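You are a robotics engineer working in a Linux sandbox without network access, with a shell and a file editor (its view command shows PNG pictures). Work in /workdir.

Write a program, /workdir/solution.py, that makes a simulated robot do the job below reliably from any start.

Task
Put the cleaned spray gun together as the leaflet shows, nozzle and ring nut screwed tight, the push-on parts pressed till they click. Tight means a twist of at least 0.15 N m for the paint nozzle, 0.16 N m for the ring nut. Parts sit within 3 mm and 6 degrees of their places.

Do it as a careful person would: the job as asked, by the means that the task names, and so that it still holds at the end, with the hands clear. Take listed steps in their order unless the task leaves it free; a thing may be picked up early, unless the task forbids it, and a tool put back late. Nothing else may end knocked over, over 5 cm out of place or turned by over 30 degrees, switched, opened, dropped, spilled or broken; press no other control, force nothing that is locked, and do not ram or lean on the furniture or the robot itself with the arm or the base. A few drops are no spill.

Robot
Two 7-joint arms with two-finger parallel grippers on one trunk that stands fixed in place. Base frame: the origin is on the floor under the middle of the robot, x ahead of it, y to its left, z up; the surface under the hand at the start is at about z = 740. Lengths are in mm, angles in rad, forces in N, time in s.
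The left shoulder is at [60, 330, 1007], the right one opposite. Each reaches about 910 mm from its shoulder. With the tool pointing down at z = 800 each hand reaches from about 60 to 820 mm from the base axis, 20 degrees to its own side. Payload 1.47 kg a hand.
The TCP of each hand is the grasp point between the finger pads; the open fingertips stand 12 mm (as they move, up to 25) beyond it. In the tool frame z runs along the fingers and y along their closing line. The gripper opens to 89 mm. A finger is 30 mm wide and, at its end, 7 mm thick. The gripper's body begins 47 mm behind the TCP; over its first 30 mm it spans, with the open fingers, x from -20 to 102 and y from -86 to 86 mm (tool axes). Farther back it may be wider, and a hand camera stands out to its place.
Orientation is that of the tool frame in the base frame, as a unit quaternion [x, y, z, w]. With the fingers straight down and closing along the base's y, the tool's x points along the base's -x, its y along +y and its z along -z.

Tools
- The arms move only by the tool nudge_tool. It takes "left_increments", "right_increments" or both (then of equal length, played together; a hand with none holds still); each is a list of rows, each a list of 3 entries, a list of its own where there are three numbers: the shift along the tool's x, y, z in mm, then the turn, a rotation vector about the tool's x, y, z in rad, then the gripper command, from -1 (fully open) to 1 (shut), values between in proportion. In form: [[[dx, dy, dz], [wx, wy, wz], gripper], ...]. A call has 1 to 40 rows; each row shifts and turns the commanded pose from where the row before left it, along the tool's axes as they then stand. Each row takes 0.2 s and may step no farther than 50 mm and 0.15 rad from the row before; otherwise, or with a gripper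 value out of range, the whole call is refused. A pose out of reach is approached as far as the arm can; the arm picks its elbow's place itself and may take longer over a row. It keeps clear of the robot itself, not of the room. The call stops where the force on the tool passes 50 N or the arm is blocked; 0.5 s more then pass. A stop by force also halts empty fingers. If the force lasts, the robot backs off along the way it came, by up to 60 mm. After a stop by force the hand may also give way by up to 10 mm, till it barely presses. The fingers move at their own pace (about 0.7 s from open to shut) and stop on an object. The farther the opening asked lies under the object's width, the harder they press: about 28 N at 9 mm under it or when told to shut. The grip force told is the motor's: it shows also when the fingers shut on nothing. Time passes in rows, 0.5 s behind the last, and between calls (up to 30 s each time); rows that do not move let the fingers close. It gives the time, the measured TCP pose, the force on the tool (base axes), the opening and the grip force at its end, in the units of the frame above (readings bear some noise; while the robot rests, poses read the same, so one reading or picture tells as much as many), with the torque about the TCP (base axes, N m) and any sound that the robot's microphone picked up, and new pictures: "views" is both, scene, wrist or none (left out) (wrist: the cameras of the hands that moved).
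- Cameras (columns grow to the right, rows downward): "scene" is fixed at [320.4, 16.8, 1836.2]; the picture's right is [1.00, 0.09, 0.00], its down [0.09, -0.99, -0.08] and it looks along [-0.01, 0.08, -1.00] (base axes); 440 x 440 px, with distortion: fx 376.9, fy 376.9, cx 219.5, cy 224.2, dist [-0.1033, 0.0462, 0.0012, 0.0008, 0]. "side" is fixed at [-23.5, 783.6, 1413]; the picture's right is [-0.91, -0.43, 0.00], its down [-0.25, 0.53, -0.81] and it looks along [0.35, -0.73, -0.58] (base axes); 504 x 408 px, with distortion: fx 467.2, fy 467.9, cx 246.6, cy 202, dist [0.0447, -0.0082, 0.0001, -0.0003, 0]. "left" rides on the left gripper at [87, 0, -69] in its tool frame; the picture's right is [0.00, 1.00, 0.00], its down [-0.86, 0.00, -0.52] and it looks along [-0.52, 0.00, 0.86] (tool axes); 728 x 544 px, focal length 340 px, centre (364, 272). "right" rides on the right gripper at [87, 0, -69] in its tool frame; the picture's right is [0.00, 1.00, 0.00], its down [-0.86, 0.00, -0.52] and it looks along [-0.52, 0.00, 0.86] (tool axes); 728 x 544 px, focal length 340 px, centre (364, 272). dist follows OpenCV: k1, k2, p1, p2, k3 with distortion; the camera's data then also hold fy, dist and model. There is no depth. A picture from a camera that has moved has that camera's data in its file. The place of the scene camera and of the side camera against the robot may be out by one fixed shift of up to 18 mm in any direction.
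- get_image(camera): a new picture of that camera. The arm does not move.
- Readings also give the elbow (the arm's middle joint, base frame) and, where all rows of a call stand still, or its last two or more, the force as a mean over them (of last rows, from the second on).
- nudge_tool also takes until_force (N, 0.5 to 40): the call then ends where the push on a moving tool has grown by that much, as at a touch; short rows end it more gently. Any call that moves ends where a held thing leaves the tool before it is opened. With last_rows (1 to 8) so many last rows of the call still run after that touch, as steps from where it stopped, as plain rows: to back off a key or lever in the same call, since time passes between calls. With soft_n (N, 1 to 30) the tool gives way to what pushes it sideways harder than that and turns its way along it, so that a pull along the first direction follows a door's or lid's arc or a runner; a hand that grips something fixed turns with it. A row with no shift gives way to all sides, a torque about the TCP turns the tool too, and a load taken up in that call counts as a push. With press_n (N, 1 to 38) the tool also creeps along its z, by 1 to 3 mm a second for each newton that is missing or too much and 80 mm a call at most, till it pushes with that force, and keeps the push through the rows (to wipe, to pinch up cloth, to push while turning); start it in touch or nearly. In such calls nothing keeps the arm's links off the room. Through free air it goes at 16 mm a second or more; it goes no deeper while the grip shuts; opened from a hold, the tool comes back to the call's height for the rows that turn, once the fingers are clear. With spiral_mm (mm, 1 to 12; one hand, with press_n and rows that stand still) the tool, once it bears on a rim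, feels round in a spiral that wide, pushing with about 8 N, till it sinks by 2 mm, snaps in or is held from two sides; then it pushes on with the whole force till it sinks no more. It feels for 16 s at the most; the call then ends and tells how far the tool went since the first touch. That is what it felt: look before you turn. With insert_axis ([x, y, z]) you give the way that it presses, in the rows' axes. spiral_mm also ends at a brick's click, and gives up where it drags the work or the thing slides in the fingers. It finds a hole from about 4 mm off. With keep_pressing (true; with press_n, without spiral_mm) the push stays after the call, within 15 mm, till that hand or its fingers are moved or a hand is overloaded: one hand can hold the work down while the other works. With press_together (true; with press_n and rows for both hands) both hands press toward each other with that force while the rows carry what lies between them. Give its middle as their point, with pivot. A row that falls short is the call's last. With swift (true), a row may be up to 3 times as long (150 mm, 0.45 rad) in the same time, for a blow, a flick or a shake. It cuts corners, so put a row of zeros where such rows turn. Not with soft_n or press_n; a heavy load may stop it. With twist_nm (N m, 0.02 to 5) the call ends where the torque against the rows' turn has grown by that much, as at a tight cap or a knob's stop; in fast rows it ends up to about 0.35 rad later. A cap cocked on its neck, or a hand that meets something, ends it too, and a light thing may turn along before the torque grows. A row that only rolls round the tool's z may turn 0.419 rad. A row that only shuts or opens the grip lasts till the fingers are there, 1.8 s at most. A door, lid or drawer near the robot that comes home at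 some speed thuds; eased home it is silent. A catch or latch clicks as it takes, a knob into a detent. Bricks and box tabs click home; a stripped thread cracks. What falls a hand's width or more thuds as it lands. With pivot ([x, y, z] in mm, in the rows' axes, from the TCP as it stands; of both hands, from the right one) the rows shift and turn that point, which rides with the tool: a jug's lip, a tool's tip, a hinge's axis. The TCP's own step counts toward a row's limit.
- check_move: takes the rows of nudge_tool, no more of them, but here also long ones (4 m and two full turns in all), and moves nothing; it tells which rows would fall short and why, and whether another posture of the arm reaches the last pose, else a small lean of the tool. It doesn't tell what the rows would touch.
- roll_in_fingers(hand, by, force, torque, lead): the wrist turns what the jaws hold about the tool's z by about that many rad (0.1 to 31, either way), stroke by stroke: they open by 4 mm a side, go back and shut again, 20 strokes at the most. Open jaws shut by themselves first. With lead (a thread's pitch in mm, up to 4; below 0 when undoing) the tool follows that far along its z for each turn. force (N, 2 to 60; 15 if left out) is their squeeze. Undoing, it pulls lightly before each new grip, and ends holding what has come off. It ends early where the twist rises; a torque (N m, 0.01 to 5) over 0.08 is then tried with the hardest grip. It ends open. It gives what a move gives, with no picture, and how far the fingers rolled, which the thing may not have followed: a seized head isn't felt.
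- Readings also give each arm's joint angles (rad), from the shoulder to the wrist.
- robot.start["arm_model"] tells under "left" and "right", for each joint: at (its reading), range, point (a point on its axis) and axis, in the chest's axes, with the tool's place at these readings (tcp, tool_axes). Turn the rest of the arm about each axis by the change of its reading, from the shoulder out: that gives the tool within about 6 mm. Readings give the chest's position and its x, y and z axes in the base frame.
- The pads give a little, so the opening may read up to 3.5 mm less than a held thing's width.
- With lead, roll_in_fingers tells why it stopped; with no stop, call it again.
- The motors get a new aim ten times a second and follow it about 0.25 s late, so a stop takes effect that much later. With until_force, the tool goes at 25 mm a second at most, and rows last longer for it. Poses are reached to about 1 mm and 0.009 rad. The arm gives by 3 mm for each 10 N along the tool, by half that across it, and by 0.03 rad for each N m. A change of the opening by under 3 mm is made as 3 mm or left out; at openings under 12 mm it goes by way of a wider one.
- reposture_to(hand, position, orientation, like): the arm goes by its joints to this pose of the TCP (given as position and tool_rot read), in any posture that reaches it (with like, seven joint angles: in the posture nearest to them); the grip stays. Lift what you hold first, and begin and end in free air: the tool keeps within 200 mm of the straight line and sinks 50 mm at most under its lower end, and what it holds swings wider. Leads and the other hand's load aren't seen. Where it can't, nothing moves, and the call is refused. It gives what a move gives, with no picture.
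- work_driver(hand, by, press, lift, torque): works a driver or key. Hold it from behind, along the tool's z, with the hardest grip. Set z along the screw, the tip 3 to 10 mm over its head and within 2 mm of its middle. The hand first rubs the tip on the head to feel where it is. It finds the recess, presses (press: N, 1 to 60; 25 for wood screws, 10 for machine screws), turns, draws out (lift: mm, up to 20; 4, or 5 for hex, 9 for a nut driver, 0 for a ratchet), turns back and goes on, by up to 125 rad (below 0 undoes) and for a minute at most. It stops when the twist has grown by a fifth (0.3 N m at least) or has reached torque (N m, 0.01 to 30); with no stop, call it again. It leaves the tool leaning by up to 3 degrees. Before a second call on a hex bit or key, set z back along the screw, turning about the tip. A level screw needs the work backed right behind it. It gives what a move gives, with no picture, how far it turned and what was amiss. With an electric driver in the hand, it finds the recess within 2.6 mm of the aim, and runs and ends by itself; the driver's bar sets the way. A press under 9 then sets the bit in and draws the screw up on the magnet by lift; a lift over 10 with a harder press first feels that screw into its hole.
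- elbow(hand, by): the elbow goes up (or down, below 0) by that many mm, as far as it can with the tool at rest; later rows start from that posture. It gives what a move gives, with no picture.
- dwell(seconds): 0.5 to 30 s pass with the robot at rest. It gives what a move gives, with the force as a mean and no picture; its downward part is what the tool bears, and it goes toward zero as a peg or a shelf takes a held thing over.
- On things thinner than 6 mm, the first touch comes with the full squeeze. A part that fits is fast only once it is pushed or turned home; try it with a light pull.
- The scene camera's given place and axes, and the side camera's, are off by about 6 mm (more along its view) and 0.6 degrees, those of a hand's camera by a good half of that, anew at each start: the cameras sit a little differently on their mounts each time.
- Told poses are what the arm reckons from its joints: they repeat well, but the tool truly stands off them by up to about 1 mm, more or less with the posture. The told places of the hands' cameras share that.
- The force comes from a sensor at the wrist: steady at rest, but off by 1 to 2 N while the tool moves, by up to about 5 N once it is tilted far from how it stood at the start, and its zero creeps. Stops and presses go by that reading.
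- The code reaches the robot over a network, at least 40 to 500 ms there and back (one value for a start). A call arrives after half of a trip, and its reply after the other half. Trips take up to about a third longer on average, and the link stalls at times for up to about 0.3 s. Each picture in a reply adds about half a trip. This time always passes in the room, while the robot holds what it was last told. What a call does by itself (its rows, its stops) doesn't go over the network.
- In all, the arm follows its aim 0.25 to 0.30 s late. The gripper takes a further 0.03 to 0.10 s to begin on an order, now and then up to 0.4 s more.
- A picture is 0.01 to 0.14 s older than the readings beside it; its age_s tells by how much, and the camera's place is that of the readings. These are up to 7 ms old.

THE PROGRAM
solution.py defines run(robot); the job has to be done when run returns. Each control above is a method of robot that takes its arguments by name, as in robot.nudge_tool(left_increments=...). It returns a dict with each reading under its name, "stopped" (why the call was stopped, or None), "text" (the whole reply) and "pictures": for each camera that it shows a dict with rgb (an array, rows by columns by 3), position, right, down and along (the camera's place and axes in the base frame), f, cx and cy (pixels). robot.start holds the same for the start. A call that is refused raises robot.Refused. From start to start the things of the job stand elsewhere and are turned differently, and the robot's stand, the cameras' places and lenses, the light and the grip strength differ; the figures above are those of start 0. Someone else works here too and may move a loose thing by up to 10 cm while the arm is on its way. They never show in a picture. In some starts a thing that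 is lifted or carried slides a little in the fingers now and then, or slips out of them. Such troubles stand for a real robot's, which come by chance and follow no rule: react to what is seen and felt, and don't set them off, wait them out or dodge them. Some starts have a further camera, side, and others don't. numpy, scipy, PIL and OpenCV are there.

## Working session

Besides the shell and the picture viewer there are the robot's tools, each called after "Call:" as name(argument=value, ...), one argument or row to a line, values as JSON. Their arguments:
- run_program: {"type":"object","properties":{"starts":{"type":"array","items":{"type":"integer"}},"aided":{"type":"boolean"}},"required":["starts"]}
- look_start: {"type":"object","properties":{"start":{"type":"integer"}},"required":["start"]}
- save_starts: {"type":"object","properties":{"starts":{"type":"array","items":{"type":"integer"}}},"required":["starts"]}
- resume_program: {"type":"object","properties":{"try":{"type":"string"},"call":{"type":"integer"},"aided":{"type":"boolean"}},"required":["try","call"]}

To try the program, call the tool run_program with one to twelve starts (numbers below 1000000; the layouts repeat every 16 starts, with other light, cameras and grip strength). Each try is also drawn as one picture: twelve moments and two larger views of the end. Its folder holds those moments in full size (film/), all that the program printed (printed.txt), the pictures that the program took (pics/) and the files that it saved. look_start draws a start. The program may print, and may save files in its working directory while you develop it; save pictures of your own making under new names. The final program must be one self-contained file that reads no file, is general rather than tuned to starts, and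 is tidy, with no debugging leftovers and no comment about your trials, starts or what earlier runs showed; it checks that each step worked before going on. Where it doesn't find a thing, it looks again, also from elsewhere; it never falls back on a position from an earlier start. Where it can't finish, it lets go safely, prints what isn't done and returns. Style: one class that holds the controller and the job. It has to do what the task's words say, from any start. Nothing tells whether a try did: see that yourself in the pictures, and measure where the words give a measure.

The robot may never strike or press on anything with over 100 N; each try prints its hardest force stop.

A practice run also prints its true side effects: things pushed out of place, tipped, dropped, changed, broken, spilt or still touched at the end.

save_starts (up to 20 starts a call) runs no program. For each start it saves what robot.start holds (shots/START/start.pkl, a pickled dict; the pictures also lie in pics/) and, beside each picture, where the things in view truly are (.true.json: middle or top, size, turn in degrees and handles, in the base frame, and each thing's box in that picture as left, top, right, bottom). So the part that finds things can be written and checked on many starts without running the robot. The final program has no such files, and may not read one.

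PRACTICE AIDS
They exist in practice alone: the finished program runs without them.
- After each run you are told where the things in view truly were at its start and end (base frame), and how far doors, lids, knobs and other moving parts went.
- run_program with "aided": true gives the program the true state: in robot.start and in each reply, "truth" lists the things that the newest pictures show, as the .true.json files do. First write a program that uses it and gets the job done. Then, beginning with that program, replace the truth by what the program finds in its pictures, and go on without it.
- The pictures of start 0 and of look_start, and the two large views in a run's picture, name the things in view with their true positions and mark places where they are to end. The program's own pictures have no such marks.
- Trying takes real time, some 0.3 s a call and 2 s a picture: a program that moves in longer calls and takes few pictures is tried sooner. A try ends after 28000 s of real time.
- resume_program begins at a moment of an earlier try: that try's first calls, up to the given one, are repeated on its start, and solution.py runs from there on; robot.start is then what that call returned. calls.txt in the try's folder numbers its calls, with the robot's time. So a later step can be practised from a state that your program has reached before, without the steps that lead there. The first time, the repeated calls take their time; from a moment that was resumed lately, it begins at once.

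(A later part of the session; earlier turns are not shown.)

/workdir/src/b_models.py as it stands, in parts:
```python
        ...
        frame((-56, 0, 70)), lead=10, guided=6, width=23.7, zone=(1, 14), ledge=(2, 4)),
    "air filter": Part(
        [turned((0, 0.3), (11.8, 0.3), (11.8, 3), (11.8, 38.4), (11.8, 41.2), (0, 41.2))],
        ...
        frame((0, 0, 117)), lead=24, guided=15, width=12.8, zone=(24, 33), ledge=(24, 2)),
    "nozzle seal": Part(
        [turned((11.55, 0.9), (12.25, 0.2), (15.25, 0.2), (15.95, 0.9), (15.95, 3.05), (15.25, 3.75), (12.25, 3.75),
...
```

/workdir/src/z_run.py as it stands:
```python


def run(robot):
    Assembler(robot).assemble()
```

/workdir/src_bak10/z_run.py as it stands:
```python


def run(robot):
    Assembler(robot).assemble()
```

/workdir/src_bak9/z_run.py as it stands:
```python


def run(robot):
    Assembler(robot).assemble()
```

View /workdir/runs/082_start117/film.png

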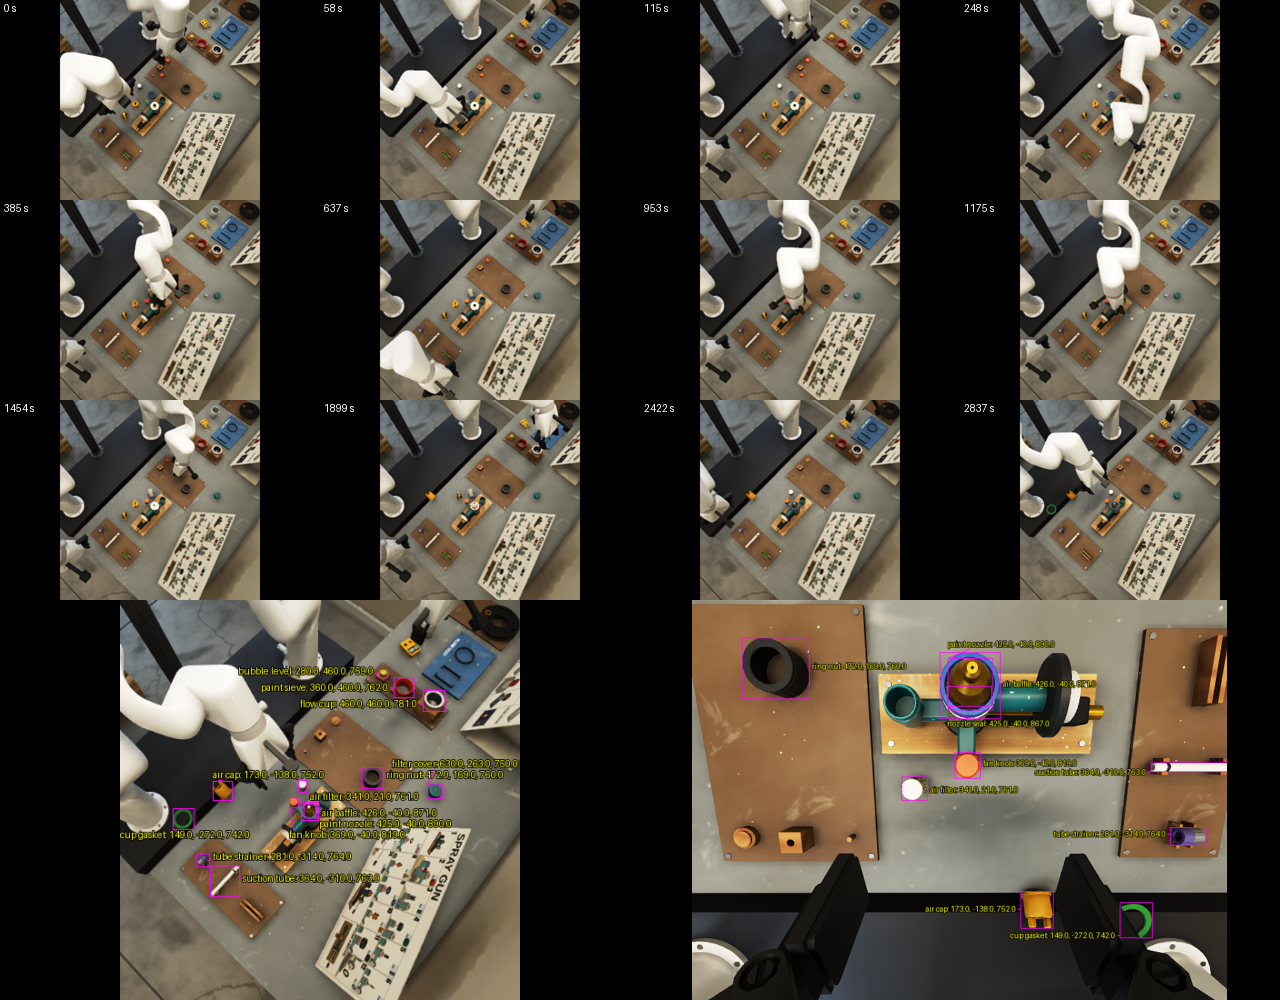

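```bash
cd /workdir; sed -n '/===== air filter/,/===== valve spring/p' runs/082_start117/log.txt | awk '/^look/{n=substr($3,4,3);next} /^move .* True|^grip|unreach|track|watch/{next} {print n,$0}' | sed -e 's/  */ /g' -e 's/; the commanded.*//' -e 's/air filter//' | cut -c1-110 | head -48
```

```text
 =====  t=336 real=403
 CHECKPOINT filter 190 337.3
 plan  left direct True lean 0 az -60 held [ 0. 0. 53.92] [ 0. -0. -1.] 1.5s
068 CMP located  err [ 0.3 -0.19 0.21] tilt est 0.0 true 0.0
069 CMP gripped w=23.5 s0=0.25  err [-0.05 0.8 0.2 ] tilt est 0.1 true 1.0
070 CMP held w=23.5 s0=0.25  err [0.27 0.09 0.07] tilt est 0.1 true 1.0
071 DROPPED at [ -0.32 60.49 154.26]
071 TRUTH  [-87.23 60.62 20.1 ] foot/top [-3. 45.] tilt 57 yaw -106.0
071 SETBACK  (drop)
073 TRUE seat miss [-87.15 0.62 -50.5 ] tilt 57 yaw -106.0
073 seat  score 0.13 height 0.3 tilt 3.1 [ 0.46 -0.73] yaw 0.0
075 TRUE seat miss [-87.15 0.62 -50.5 ] tilt 57 yaw -106.0
075 seat  score 0.05 height -3.1 tilt 1.1 [ 0.44 -0.08] yaw -0.0
075 SEARCH ['']
078 candidate  0.64 [-0.19 61.39 65.94] [ 0.01 -0.06 1. ]
078 candidate  0.00 [-105.09 66.86 20.3 ] [0. 0. 1.]
078 candidate  0.26 [111.54 97.7 20.3 ] [ 0. -0. 1.]
078 candidate  0.33 [129.96 190.63 11.9 ] [ 0.02 1. -0.06]
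078 candidate  0.27 [32.69 78.08 12.99] [-0.01 1. 0.02]
078 candidate  0.06 [-37.63 206.73 26.3 ] [-0. 0. 1.]
078 candidate  0.11 [-121.12 327.55 15.36] [-1. -0.01 0. ]
078 candidate  0.08 [ 33.01 -27.8 13.01] [ 0. -1. -0.03]
078 candidate  0.06 [143.07 -10.52 20.3 ] [-0. -0. 1.]
078 candidate  0.00 [-105.09 66.86 22.66] [ 0. -0.26 0.97]
078 candidate  0.27 [32.7 77.77 12.98] [-0.01 1. 0.02]
078 candidate  0.15 [ 32.47 -43.43 35.3 ] [-0. 0. 1.]
078 plan: none 3.5s
078 SETBACK  there is no way to take it
080 TRUE seat miss [-87.15 0.62 -50.5 ] tilt 57 yaw -106.0
080 seat  score 0.11 height 1.1 tilt 2.8 [ 0.58 -1.27] yaw 0.0
082 TRUE seat miss [-87.15 0.62 -50.5 ] tilt 57 yaw -106.0
082 seat  score 0.05 height -3.1 tilt 1.2 [0.16 0.05] yaw 0.0
082 SEARCH ['']
085 candidate  0.60 [ 0.68 62.44 66.01] [-0.05 -0.15 0.99]
085 candidate  0.00 [-105.09 66.86 20.3 ] [0. 0. 1.]
085 candidate  0.26 [111.82 97.84 20.3 ] [ 0. -0. 1.]
085 candidate  0.20 [131.33 189.74 11.82] [-0.02 1. -0. ]
085 candidate  0.27 [32.65 78.11 13.48] [-0.01 1. 0.03]
085 candidate  0.05 [-39.67 205.69 26.3 ] [0. 0. 1.]
085 candidate  0.09 [166.78 -7.27 12.59] [0.97 0.21 0.08]
085 candidate  0.26 [-32.92 -98.29 35.3 ] [-0. 0. 1.]
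085 candidate  0.09 [-64.02 327.91 15.63] [-1. -0. 0.01]
085 candidate  0.00 [-105.09 66.86 22.66] [ 0. -0.26 0.97]
085 candidate  0.27 [32.66 77.82 13.47] [-0.01 1. 0.03]
085 candidate  0.26 [ -32.92 -107.93 35.3 ] [-0. -0. 1.]
085 plan: none 2.9s
085 SETBACK  there is no way to take it
087 TRUE seat miss [-87.15 0.62 -50.5 ] tilt 57 yaw -106.0
```

```bash
cd /workdir; for s in 114 115 116 117 118 119; do echo "== $s"; awk '/^=====/{n=$3; t=$4} /DROPPED/{d=$0; getline; print n, t, d, $0}' runs/082_start$s/log.txt | sed -e 's/  */ /g' -e 's/DROPPED at//' -e 's/TRUTH [a-z]* [a-z]*/->/' -e 's/foot.top.*tilt/tilt/' -e 's/yaw.*//' -e 's/\.[0-9]*//g' | tr '\n' ';'; echo; done
```

```text
== 114
knob t=115  [ 0 -54 184] -> [ 58 -77 11] tilt 90 ;filter t=322  [ 6 61 158] -> [55 57 20] tilt 126 ;cover t=433  [ -0 59 184] -> [-255 -3 4] tilt 141 ;
== 115
knob t=122  [ 27 19 184] -> [128 173 11] tilt 17 ;filter t=271  [ -0 60 154] -> [ 31 139 17] tilt 90 ;cover t=519  [-86 261 133] -> [-148 420 9] tilt 0 ;spring t=619  [ -1 70 194] -> [ -2 117 23] tilt 0 ;stem t=929  [ 43 174 187] SETBACK valve stem (drop);seal t=1073  [-75 245 164] -> [-83 275 7] tilt 0 ;nozzle t=1263  [ 11 122 198] -> [-56 128 16] tilt 109 ;baffle t=1508  [-42 19 210] -> [-79 73 5] tilt 180 ;cap t=1600  [ 33 63 217] -> [117 -32 18] tilt 96 ;nut t=1702  [ -7 31 219] -> [-290 71 -668] tilt 90 ;gasket t=3218  [ -0 -102 148] -> [ 6 -152 22] tilt 48 ;tube t=3390  [ -30 -204 134] -> [ 0 -262 10] tilt 90 ;strainer t=3498  [ -57 -242 135] -> [-66 -12 10] tilt 90 ;
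== 116
knob t=115  [-102 69 134] -> [-87 132 14] tilt 180 ;filter t=285  [ 13 106 160] -> [-33 155 18] tilt 90 ;cover t=361  [ -1 59 135] -> [ -1 133 25] tilt 90 ;spring t=476  [ 16 -10 209 ] -> [ 38 -23 33] tilt 0 ;stem t=568  [-16 156 177] -> [ 18 124 13] tilt 83 ;seal t=798  [-56 188 210] -> [-96 241 8] tilt 180 ;gasket t=1483  [ 9 -137 152] SETBACK cup gasket (drop);tube t=1644  [ -0 -141 135] SETBACK suction tube (drop);strainer t=1764  [ -85 -261 135] SETBACK tube strainer (drop);
== 117
knob t=124  [-54 0 133] -> [-157 14 11 ] tilt 87 ;filter t=336  [ -0 60 154] -> [-87 60 20 ] tilt 57 ;spring t=1207  [ 59 95 186] -> [ 83 135 23 ] tilt 0 ;stem t=1298  [ 98 25 209] -> [72 53 6 ] tilt 83 ;seal t=1541  [-74 245 164] -> [-90 265 7 ] tilt 180 ;nozzle t=1771  [-27 -29 209] -> [-131 6 10 ] tilt 109 ;baffle t=2094  [-55 40 210 ] -> [-143 -43 5 ] tilt 0 ;gasket t=2783  [ -0 -102 148] -> [-276 -231 1 ] tilt 180 ;
== 118
knob t=113  [ 39 -42 184] -> [ 87 -59 7] tilt 0 ;filter t=243  [ -0 59 152] -> [ 9 133 26] tilt 0 ;cover t=333  [ 10 92 135] -> [ 17 114 21] tilt 17 ;spring t=423  [-34 -11 196] -> [-96 -27 17] tilt 0 ;stem t=544  [-57 -21 192] -> [-58 -22 25] tilt 0 ;seal t=698  [-32 106 197] -> [-18 118 7] tilt 0 ;nozzle t=880  [ -54 -104 209] -> [-147 -110 13] tilt 90 ;baffle t=1070  [-107 -100 209] -> [-139 -107 5] tilt 0 ;cap t=1141  [ -9 111 217] -> [ 4 179 26] tilt 0 ;nut t=1246  [ -8 72 217] -> [ 18 249 19] tilt 180 ;gasket t=1518  [ -0 -102 150] -> [ 9 -145 23] tilt 53 ;tube t=1725  [ -0 -144 134] -> [ 150 -210 4] tilt 90 ;strainer t=2049  [ -1 -199 126] -> [ 4 -179 10] tilt 90 ;
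== 119
knob t=125  [-67 -28 134] -> [-85 -73 7] tilt 0 ;filter t=264  [ 97 218 142] -> [141 272 20] tilt 0 ;cover t=348  [ 0 58 135] -> [-23 90 24] tilt 0 ;spring t=482  [-53 -48 194] -> [-98 -96 17] tilt 0 ;stem t=581  [-11 1 201] -> [-27 3 91] tilt 0 ;seal t=928  [ 1 1 206] -> [-322 -20 -692] tilt 0 ;
```

```bash
cd /workdir; awk '/^=====/{n=$3} /^look/{k=$3} /passed its limit/ && />>/{print n,k,substr($0,1,110)}' runs/082_start115/log.txt; sed -n '/===== nozzle seal/,/===== cup/p' runs/082_start116/log.txt | awk '/^look/{n=substr($3,4,3);next} /^move .* True|^grip|unreach|track|watch|CMP|candidate/{next} {print n,$0}' | sed -e 's/  */ /g' -e 's/; the commanded.*//' -e 's/nozzle seal//' -e 's/the force on the tool changed by as much as was asked/F/' | grep -v ">> nudge_tool stopped in row.*F$" | uniq -f1 | cut -c1-100 | head -70
```

```text
strainer my/732_close_on_strainer    >> nudge_tool stopped in row 4 (left hand): the force on the tool passed its limit at 50 N (the readings ar
strainer my/733_regroup_strainer    >> nudge_tool stopped in row 2 (left hand): the force on the tool passed its limit at 50 N (the readings ar
strainer my/734_regroup_strainer    >> nudge_tool stopped in row 3 (left hand): the force on the tool passed its limit at 50 N (the readings ar
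 =====  t=798 real=932
 CHECKPOINT seal 480 800.4
165 SEARCH ['']
171 move left False [435.32 412.49 766.34] [-0.2 -0.42 4.42] [ 0.2 -0.6 0.5] {'until_force': 2} stop
172 >> nudge_tool heard: thud
173 DROPPED at [-56.9 188.36 210.15]
173 TRUTH  [-96.17 241.33 8.51] foot/top [ 6. 10.] tilt 180 yaw -120.0
173 SETBACK  (drop)
174 SEARCH ['']
180 move left False [428.51 353.41 766.33] [0.15 0.42 3.38] [ 0.1 -0.4 0.5] {'until_force': 2} stopp
182 TRUE seat miss [-0.17 -2.67 0.63] tilt 180 yaw -128.0
182 seat  score 0.74 height 0.8 tilt 0.9 [ 0.07 -0.09] yaw -0.0
184 TRUE seat miss [-0.17 -2.67 0.63] tilt 180 yaw -128.0
184 seat  score 0.69 height 2.1 tilt 1.0 [ 0.72 -0.73] yaw 0.1
185 move left False [525.17 111.67 891.14] [ 0.51 -0.31 4.15] [-0.2 -0.3 1. ] {'until_force': 2.5} s
185 pushed 0.2 [-3. 0.3 9. ] False
186 TRUE seat miss [-0.17 -2.67 0.63] tilt 180 yaw -128.0
186 seat  score 0.65 height 0.6 tilt 0.7 [ 0.14 -0.04] yaw 0.0
188 TRUE seat miss [-0.17 -2.67 0.63] tilt 180 yaw -128.0
188 seat  score 0.66 height 2.5 tilt 0.8 [ 1.32 -0.18] yaw -0.0
188 SETBACK  it doesn't sit in its place
189 plan  left direct True lean 1 az 0 held [ 0. 0. 23.6] [ 0. -0. -1.] 6.5s
195 inserted to 2.2 of 7 [-0.4 0. 2.8]
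196 TRUE seat miss [-1.17 -2.67 0.63] tilt 180 yaw -128.0
196 seat  score 0.52 height 1.3 tilt 0.3 [-0.06 0.11] yaw -0.0
198 TRUE seat miss [-1.17 -2.67 0.63] tilt 180 yaw -128.0
198 seat  score 0.62 height 2.2 tilt 0.4 [ 0.49 -0.01] yaw -0.0
199 move left False [525.17 111.67 891.14] [ 0.83 -0.36 4.52] [ 0.1 -0.2 0.7] {'until_force': 2.5} s
199 pushed 0.2 [-3.1 0.5 9.3] False
200 TRUE seat miss [-1.17 -2.67 0.63] tilt 180 yaw -128.0
200 seat  score 0.58 height 1.5 tilt 0.2 [-0.02 0.2 ] yaw -0.0
202 TRUE seat miss [-1.17 -2.67 0.63] tilt 180 yaw -128.0
202 seat  score 0.65 height 2.0 tilt 0.8 [0.41 0.26] yaw 0.3
202 SETBACK  it doesn't sit in its place
203 plan  left direct True lean 1 az 0 held [-12. 0. 23.6] [ 0. -0. -1.] 5.4s
207 inserted to 2.0 of 7 [ 0.3 -0.3 0.6]
208 TRUE seat miss [-0.17 -2.67 0.63] tilt 180 yaw -126.0
208 seat  score 0.56 height 0.5 tilt 1.0 [ 0.28 -0.14] yaw 0.0
210 TRUE seat miss [-0.17 -2.67 0.63] tilt 180 yaw -126.0
210 seat  score 0.62 height 1.8 tilt 1.2 [ 1.3 -0.46] yaw -0.0
211 move left False [525.17 111.67 891.14] [ 0.21 -0.33 4.6 ] [ 0.3 -0.2 0.6] {'until_force': 2.5} s
211 pushed 0.3 [-2.9 0.5 8.9] False
212 TRUE seat miss [-0.17 -2.67 0.63] tilt 180 yaw -126.0
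212 seat  score 0.64 height 0.2 tilt 1.3 [ 0.21 -0.11] yaw -0.0
214 TRUE seat miss [-0.17 -2.67 0.63] tilt 180 yaw -126.0
214 seat  score 0.65 height 2.3 tilt 0.7 [ 1.62 -0.11] yaw 0.0
214 SETBACK  it doesn't sit in its place
215 plan  left direct True lean 1 az -15 held [ 0. 0. 23.6] [ 0. -0. -1.] 3.1s
220 inserted to 2.1 of 7 [ 0.2 -0.3 0.3]
221 TRUE seat miss [-1.17 -1.67 0.63] tilt 180 yaw -125.0
221 seat  score 0.65 height 1.9 tilt 0.3 [0.11 0.67] yaw 0.0
223 TRUE seat miss [-1.17 -1.67 0.63] tilt 180 yaw -125.0
223 seat  score 0.66 height 2.1 tilt 0.2 [0.25 0.62] yaw -0.3
224 move left False [525.17 111.67 891.14] [ 0.44 -0.57 4.3 ] [0.2 0. 0.7] {'until_force': 2.5} stop
224 pushed 0.3 [-3.4 -0.4 9.1] False
225 TRUE seat miss [-1.17 -1.67 0.63] tilt 180 yaw -125.0
225 seat  score 0.66 height 1.3 tilt 0.2 [-0.06 0.8 ] yaw -0.0
227 TRUE seat miss [-1.17 -1.67 0.63] tilt 180 yaw -125.0
227 seat  score 0.69 height 2.1 tilt 0.2 [0.33 0.86] yaw 0.0
227 SETBACK  it doesn't sit in its place
228 plan  left direct True lean 0 az -30 held [ 0. 0. 23.6] [ 0. -0. -1.] 4.0s
233 move left False [524.63 110.77 890.4 ] [0.12 0.04 0.94] [0.3 0. 0.5] {'until_force': 3} stopped 
234 inserted to 2.3 of 7 [0.3 0. 0.5]
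235 TRUE seat miss [-0.17 -1.67 0.63] tilt 180 yaw -125.0
235 seat  score 0.71 height 1.1 tilt 0.5 [0.09 0.12] yaw -0.0
237 TRUE seat miss [-0.17 -1.67 0.63] tilt 180 yaw -125.0
237 seat  score 0.68 height 2.4 tilt 0.3 [ 0.69 -0.38] yaw -0.0
238 move left False [525.17 111.67 891.14] [-0.07 0.12 4.24] [ 0.2 -0.1 0.6] {'until_force': 2.5} st
238 pushed 0.2 [-3. 0.7 9.1] False
239 seat  score 0.61 height 0.9 tilt 0.7 [0.1 0.38] yaw 0.0
```

```bash
cd /workdir && ls && wc -l src/*.py && cat build.py
```

```text
__pycache__
base.py
build.py
callof
cfg
chk
dev0.py
devbase.py
f
g
lg
lib.py
pics
rs
runs
s
shots
solution.py
src
src_bak1
src_bak10
src_bak2
src_bak3
src_bak4
src_bak5
src_bak6
src_bak7
src_bak8
src_bak9
start0
tmp
   298 src/a_geometry.py
   206 src/b_models.py
   285 src/c_vision.py
   110 src/d_grasps.py
   169 src/e_controller.py
    36 src/f_bench.py
   253 src/g_finding.py
   266 src/h_planning.py
   486 src/i_handling.py
   108 src/j_job.py
     4 src/z_run.py
  2221 total
import glob,sys
src=''.join(open(f).read() for f in sorted(glob.glob('/workdir/src/[a-y]_*.py')))
if len(sys.argv)>1: src+='\n\n'+open('/workdir/devbase.py').read()+open(sys.argv[1]).read()
else: src=''.join(l for l in src.splitlines(True) if not l.strip().startswith("print('"))+open('/workdir/src/z_run.py').read()
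open('/workdir/solution.py','w').write(src); compile(src,'s','exec'); print(src.count('\n'),'lines')
```

```bash
cd /workdir && cat src/j_job.py src/z_run.py
```

```text
    # ------------------------------------------------------------ the job

    def set_up(self):
        """Find the gun, learn how both cameras sit, and look the bench over."""
        self.take_over("left")
        self.grip("left", OPEN)
        for position in ((420, 100), (420, -50), (420, 300), (520, 100)):
            self.reposture("left", (*position, 1060), LOOKING)
            view = self.look("left")
            self.gun, score = self.find_gun(view)
            if score > 0.3:
                break
        else:
            raise Setback("the gun isn't in sight")
        for hand in HANDS:
            self.take_over(hand)
            self.go(hand, [pointing_down(self.gun[:3, 3] + 320 * UP, 0)])
            gun = self.calibrate(hand)
            if hand == "left":
                self.gun = gun
                self.find_leaflet(dict(view, pose=view["told"] @ self.correction[hand]))
            else:
                self.offset[hand] = self.gun[:3, 3] - gun[:3, 3]
        self.strayed = dict.fromkeys(PARTS)
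        self.search()

    def find(self, name):
        """Make sure of a part's whereabouts; one that was last seen over its seat may have dropped onto it."""
        last = self.strayed.get(name)
        if last is not None and self.over_its_seat(name, last):
            self.travel(self.hand, backed(self.over_seat(self.hand, name, length_of(name), OPEN), RETREAT + 10))
            self.grip(self.hand, OPEN)
            with suppress(Setback):
                self.check_seat(self.hand, name, leeway_of(name))
        self.search()
        if name in self.strayed:
            pose = self.search_gun(name)
            if pose is None:
                self.vain_searches += 1
                raise Setback("it isn't to be found")
            self.loose[name] = pose
            del self.strayed[name]

    def regroup(self):
        """After a setback: see whether the hand still has its part, and lift it clear."""
        hand, hold = self.hand, self.hold
        view = self.look(hand)
        try:
            if hold and hold.name == SEAL:
                self.check_grip()
            elif hold:
                self.held_in(view)
        except Setback:
            self.grip(hand, max(self.width(hand), PARTS[hold.name].width) + 9)
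        if not self.hold and self.aim[hand][2, 3] < HIGH:
            self.move(hand, [backed(self.aim[hand], 30)], 15)

    def mount(self, name):
        """Get one part onto the gun and fast, each time taking the step that its state asks for."""
        self.doubted, self.misses, self.failed, self.vain_searches = [], [], [], 0
        self.laid_down = self.clicked = False
        setback = "it takes too many steps"
        for _ in range(STEPS):
            try:
                if name in self.fitted:
                    return self.make_fast(self.hand, name)
                if self.hold:
                    self.put_on(self.hand)
                elif name in self.strayed or set(self.strayed) - self.sought:
                    self.find(name)
                elif name == SEAL:
                    self.pick_seal()
                else:
                    self.pick(name)
            except Setback as error:
                setback = error
                print('SETBACK', name, error)
                self.regroup()
                if self.vain_searches == 3:
                    break
        raise Setback(f"{name}: {setback}")

    def stand_clear(self):
        """Set down what is still held and take both hands away."""
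        if self.hold:
            try:
                self.lay_down(self.hand)
            except Setback:
                self.regroup()
        if self.hold:
            tool = self.aim[self.hand]
            self.move(self.hand, [shifted(tool, (TABLE_HEIGHT - tool[2, 3]) * UP)], 3, until_force=3)
            self.let_go(self.hand)
        for hand in (self.hand, HANDS[self.hand == "left"]):
            self.park(hand)

    def assemble(self):
        """Do the whole job, or as much of it as can be done, and say how far it got."""
        try:
            self.set_up()
            for name in PARTS:
                self.mount(name)
                self.done.append(name)
            print("The spray gun is put together.")
        except Setback as error:
            print(f"Stopped ({error}). Not done: {', '.join(name for name in PARTS if name not in self.done)}.")
        self.stand_clear()


def run(robot):
    Assembler(robot).assemble()
```

```bash
cd /workdir && cat src/g_finding.py
```

```text
    # ------------------------------------------------------------ finding the parts

    def cover(self, without=None):
        """What may hide a part."""
        shape = placed(GUN + GUN_REST[1:] + HOLDERS, self.gun)
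        for name, pose in {**self.loose, **self.fitted}.items():
            if name != without:
                shape += placed(PARTS[name].shape, pose)
        return shape

    def in_holder(self, name, pose):
        if name not in IN_HOLDER:
            return False
        home = self.gun @ IN_HOLDER[name]
        return norm(middle_of(name, home) - middle_of(name, pose)) < 8 and abs(pose[:3, 2] @ home[:3, 2]) > 0.97

    def over_its_seat(self, name, pose):
        x, y, height = apply(inv(self.gun @ PARTS[name].seat), middle_of(name, pose))
        return np.hypot(x, y) < 15 and height > -5

    def lies_free(self, name):
        return not self.in_holder(name, self.loose[name]) and not self.over_its_seat(name, self.loose[name])

    def ground(self):
        """What parts rest on, packed; the gun's base is drawn in a little, as they also lie against its sides."""
        return packed(placed(TABLE + MATS + HOLDERS + [block((-43, -148, 0), (43, 98, 15))], self.gun))

    def resting_poses(self, name, pose):
        """Yield poses near one in which a part may rest, each with the tilt that it leaves open."""
        middle, axis, floor = middle_of(name, pose), pose[:3, 2], self.ground()

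        def set_along(direction):
            return frame(middle, swing(axis, direction * np.sign(axis @ direction))) @ shifted(pose, -middle)

        if self.in_holder(name, pose):
            home = self.gun @ IN_HOLDER[name]
            level = shifted(set_along(home[:3, 2]), (middle_of(name, home) - middle) * UP)
            yield level, 0.03 if name == GASKET else 0.005
            return
        for way, tilt in [(set_along(UP), 0.001)] * int(abs(axis[2]) > 0.8) + [(pose, 0.1)]:
            resting = lowered(name, way, floor)
            if abs(resting[2, 3] - way[2, 3]) < 7:
                yield resting, tilt
                if tilt < 0.1 and overhang(name, resting, floor)[0] > -3:
                    yield tipped(name, resting, floor), 0.04

    def locate(self, name, pose, views):
        """The pose of a part that lies about as given, and the views' support for it, less if it couldn't rest so."""
        shape, cover, floor = PARTS[name].shape, self.cover(name), self.ground()
        if name == CAP:
            pose = horns_found(pose, views)
        pose = fit(shape, pose, views, (4, 4, 1, 0.1, 0.1, 0.15), cover, (4, 3, 2))
        found, props = [], packed(self.obstacles(name))
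        for resting, tilt in self.resting_poses(name, pose):
            resting = fit(shape, resting, views, (4, 4, 0.1, tilt, tilt, 0.1), cover, (3, 2, 1.5))
            doubt = 0.03 * (tilt == 0.1 and abs(resting[2, 2]) > 0.8)
            if not rests(name, resting, floor) and not self.in_holder(name, resting):
                doubt += 0.05 if distances(props, apply(resting, skin(name)), 3).min() < 2.5 else 0.12
            found.append((resting, support(shape, resting, views, cover)[0] - doubt))
        if not found:
            pose = fit(shape, pose, views, (4, 4, 4, 0.15, 0.15, 0.15), cover)
            found.append((pose, support(shape, pose, views, cover)[0] - 0.1))
        return max(found, key=lambda item: item[1])

    def spots(self, names, views):
        """For each part, the places on the bench at which the views agree best on its colour."""
        grid = np.stack(np.meshgrid(np.arange(-228, 350, 3.0), np.arange(-398, 560, 3.0), 16), -1)[:, :, 0]
        points = apply(self.gun, grid.reshape(-1, 3))
        cover = hull(self.cover(), 2) + placed(SCREWS + NEIGHBOURS, self.gun) + self.leaflet
        votes, voters = np.zeros((len(names), len(points))), np.full(len(points), 0.3)
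        for view in views:
            weights = 1 - norm(points[:, :2] - view["pose"][:2, 3], axis=1) / 330
            near = np.flatnonzero(weights > 0)
            pixels = project(view, points[near])[0]
            seen = in_sight(view, onto_level(view, pixels, self.gun[2, 3] + 2), cover, 20)
            near, pixels = near[seen], pixels[seen]
            voters[near] += weights[near]
            votes[:, near] += weights[near] * [tinted(view, TINTS[name], pixels) for name in names]
        found = {}
        for name, shares in zip(names, votes / voters):
            size = radius_of(name) + max(radius_of(name), length_of(name) / 2)
            least = 0.02 if TINTS[name] is GREY else 0.1
            found[name] = points[peaks(shares.reshape(grid.shape[:2]) ** 2, size / 9, 11, least)]
        return found

    def perches(self, name, views):
        """The places on the gun at which the views agree best on a part's colour."""
        grid = np.stack(np.meshgrid(np.arange(-80, 60, 4.0), np.arange(-190, 100, 4.0), np.arange(24, 190, 4.0)), -1)
        points = apply(self.gun, grid.reshape(-1, 3))
        gaps = distances(packed(self.obstacles(name)), points, 40)
        near = np.flatnonzero((gaps > 3) & (gaps < 40))
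        votes, voters = np.zeros(len(points)), np.ones(len(points))
        for view in views:
            seen = near[in_sight(view, points[near], self.cover(name))]
            voters[seen] += 1
            votes[seen] += tinted(view, TINTS[name], project(view, points[seen])[0])
        return points[peaks((votes / voters).reshape(grid.shape[:3]) ** 4, 1.5, 7, 0.1)]

    def guesses(self, name, spot, ways):
        """The poses of a part that lies in some ways about a spot; by the gun's base, both on it and beside it."""
        floors = [self.ground()]
        if distances(packed(placed(GUN_REST[:1], self.gun)), spot[None], 25)[0] < 25:
            floors.append(packed(placed(TABLE + MATS, self.gun)))
        return [lowered(name, shifted(attitude, spot - apply(attitude, skin(name))[:, 2].min() * UP), floor)
                for floor in floors for attitude in ways]

    def recognise(self, name, guesses, views):
        """How well the nearest views show a part near one of the guesses, in outline and colour, and its pose."""
        shape, middle = PARTS[name].shape, middle_of(name, guesses[0])
        cover = [solid for solid in self.cover(name) if distances(packed([solid]), middle[None], 110)[0] < 110]
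        around = middle + surface([block((-12, -12, 12), (12, 12, 13))], 12)
        views = sorted(views, key=lambda view: norm(view["pose"][:2, 3] - middle[:2])
                       + 300 * (1 - in_sight(view, around, cover, 30).mean()))[:3]
        reach = 10 + max(length_of(name), 2 * radius_of(name)) / 8
        swept = [sweep(shape[:1], guess, views, reach, cover) for guess in guesses]
        others, table = packed(self.obstacles(name)[len(hull(GUN[:4])):]), packed(placed(TABLE, self.gun))
        last = self.gun @ PARTS[name].seat if self.strayed[name] is None else self.strayed[name]
        found = [(0.0, guesses[0])]
        best = sorted(swept, key=lambda item: -item[1])[:20]
        best[3:] = sorted(best[3:], key=lambda item: -item[1] - overlap(name, item[0], views, cover) / 2)
        for guess, _ in best[:5] + swept[:1] * (len(swept) > 5):
            pose, score = self.locate(name, guess, views)
            pose = right_way_round(name, pose, last, views)
            points = apply(pose, skin(name))
            seen, share = sum(in_sight(view, points, cover).mean() for view in views), overlap(name, pose, views, cover)
            borne = distances(table, middle_of(name, pose)[None] * (1, 1, 0) + (TABLE_HEIGHT - 20) * UP, 1)[0] < 0
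            free = distances(others, points, 1).min() > -3
            if borne and free and seen > 0.5 and (share > 0.1 or TINTS[name] is GREY):
                found.append((score + share / 2 + 0.04 * (pose[2, 2] > 0.8), pose))
        return max(found, key=lambda item: item[0])

    def overlook(self, hand, point):
        """A view of the bench from high over a point, or as near to that as the arm and the leaflet allow."""
        x, y, _ = self.gun[:3, 3]
        eye = np.clip(point[0], 322, x + 190), np.clip(point[1], y - 330, y + 400), TABLE_HEIGHT + 320
        tool = pointing_down((0, 0, 0), 0, np.interp(eye[0], (322, 400), (0, LOOKING)))
        with suppress(Setback):
            self.travel(hand, shifted(tool, eye - (tool @ MOUNT)[:3, 3]))
        if self.opening[hand] < OPEN:
            self.grip(hand, OPEN)
        view = self.look(hand)
        table = apply(self.gun, list(product(range(-220, 150, 12), range(-390, 440, 12), [0])))
        table = table[in_sight(view, table, placed(GUN + GUN_REST + MATS, self.gun))]
        if len(table) > 20:
            self.grey[hand] = np.median(sample(view["rgb"], project(view, table)[0]), axis=0)
            view["tints"] = tints(view, self.grey[hand])
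        return view

    def miss(self, name, pose):
        """Note that a part isn't where it was thought to be."""
        self.loose.pop(name, None)
        self.strayed[name] = pose
        self.misses.append((name, middle_of(name, pose)))
        self.failed.append((self.hand, self.tool(self.hand)))

    def times_missed(self, name, pose):
        return sum(other == name and norm(place - middle_of(name, pose)) < 12 for other, place in self.misses)

    def moved_parts(self, view, point):
        """The loose parts round a point that a view doesn't show in their places; they now count as missing."""
        moved = []
        for name, pose in self.loose.items():
            near = norm(middle_of(name, pose) - point) < 200
            if near and self.doubted.count(name) < 2:
                cover = self.cover(name)
                if in_sight(view, apply(pose, skin(name)), cover, 30).mean() > 0.6:
                    score = slide(PARTS[name].shape, pose, view, 4, cover=cover)[1]
                    print('   watch', name, '%.2f' % score)
                    moved += [name] * int(score < (0.15 if name == "valve spring" else 0.26))
        self.strayed.update({name: self.loose.pop(name) for name in moved})
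        self.doubted += moved
        return moved

    def watch(self, view, point):
        """Break off if a part round a point has been moved."""
        if self.moved_parts(view, point):
            raise Setback("something has been moved")

    def identify(self, views):
        """Find missing parts in some views; parts of one colour share out the places so that they suit best."""
        def candidate(name, guesses):
            score, pose = self.recognise(name, guesses, views)
            print('   candidate', name, '%.2f' % score, middle_of(name, pose) - self.gun[:3, 3], pose[:3, 2])
            return score - 0.08 * self.times_missed(name, pose), name, pose

        def candidates(name, spots):
            found = [item for item in unmoved if item[1] == name]
            found += [candidate(name, self.guesses(name, spot, attitudes(name))) for spot in spots]
            if self.strayed[name] is not None and all(score < 0.85 for score, _, _ in found):
                props = packed(self.obstacles(name) + placed(HOLDERS + GUN_REST[:1], self.gun))
                near = distances(props, spots, 99) < np.hypot(radius_of(name), length_of(name) / 2) + 5
                found += [candidate(name, self.guesses(name, spot, leanings(name))) for spot in spots[near][:3]]
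            return found

        def merit(choice):
            places = [middle_of(name, pose) for _, name, pose in choice if pose is not None]
            return sum(score for score, _, _ in choice) - sum(norm(a - b) < 20 for a, b in combinations(places, 2))

        def accept(choice):
            for _, name, pose in sorted(choice, key=lambda item: item[0]):
                if pose is not None:
                    self.loose[name] = pose
                    self.strayed.pop(name, None)

        unmoved = [candidate(name, [pose]) for name, pose in self.strayed.items() if pose is not None]
        unmoved += [candidate(name, [self.gun @ pose]) for name, pose in IN_HOLDER.items() if name in self.strayed]
        accept([item for item in unmoved if item[0] > 0.8])
        for grey in (False, True):
            names = [name for name in self.strayed if (TINTS[name] is GREY) == grey]
            spots = self.spots(names, views) if names else {}
            for tint in dict.fromkeys(TINTS[name] for name in names):
                options = [[(0.45, name, None)] + candidates(name, spots[name])
                           for name in names if TINTS[name] == tint]
                accept(max(product(*options), key=merit))

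    def lookouts(self):
        """Yield lists of points to look down from: round the last known places, then over the whole bench."""
        if all(pose is not None for pose in self.strayed.values()):
            yield [middle_of(name, pose) + offset for name, pose in self.strayed.items()
                   for offset in ((80, 0, 0), (-50, 80, 0), (-50, -80, 0))]
        yield apply(self.gun, list(product((120, -110), (400, 250, 100, -80, -250), [0])))
        yield apply(self.gun, list(product((190, 10, -170), (330, 170, 10, -160, -330), [0])))

    def search(self):
        """Look for the missing parts, ever more widely, and for those that they may have knocked aside."""
        for points in self.lookouts():
            if not self.strayed:
                break
            views, lost = [], [name for name, pose in self.strayed.items() if pose is not None]
            for point in sorted(points, key=lambda point: point[1], reverse=self.hand == "left"):
                hand = "left" if point[1] > 120 else "right" if point[1] < -120 else self.hand
                views.append(self.overlook(hand, point))
                self.moved_parts(views[-1], point)
            self.identify(views)
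            knocked = {other for name in lost if name in self.loose for other in self.neighbours(name)} - set(lost)
            if knocked:
                self.strayed.update({name: self.loose.pop(name) for name in PARTS if name in knocked})
                self.identify(views)
        self.sought = set(self.strayed)

    def search_gun(self, name):
        """Look for a part that has fallen on the gun and come to rest there."""
        views = [self.overlook(self.hand, point)
                 for point in apply(self.gun, [(80, -20, 0), (-50, -110, 0), (-50, 90, 0)])]
        views += self.views_round(self.hand, apply(self.gun, (0, 0, 100)))
        found = [(0.56, None)]
        for spot in self.perches(name, views):
            guesses = [shifted(attitude, spot - down * UP) for attitude in attitudes(name) for down in (0, 7, 14)]
            score, pose = self.recognise(name, guesses, views)
            print('   perch', name, '%.2f' % score, middle_of(name, pose) - self.gun[:3, 3], pose[:3, 2])
            found.append((score - 0.08 * self.times_missed(name, pose), pose))
        return max(found, key=lambda item: item[0])[1]
```

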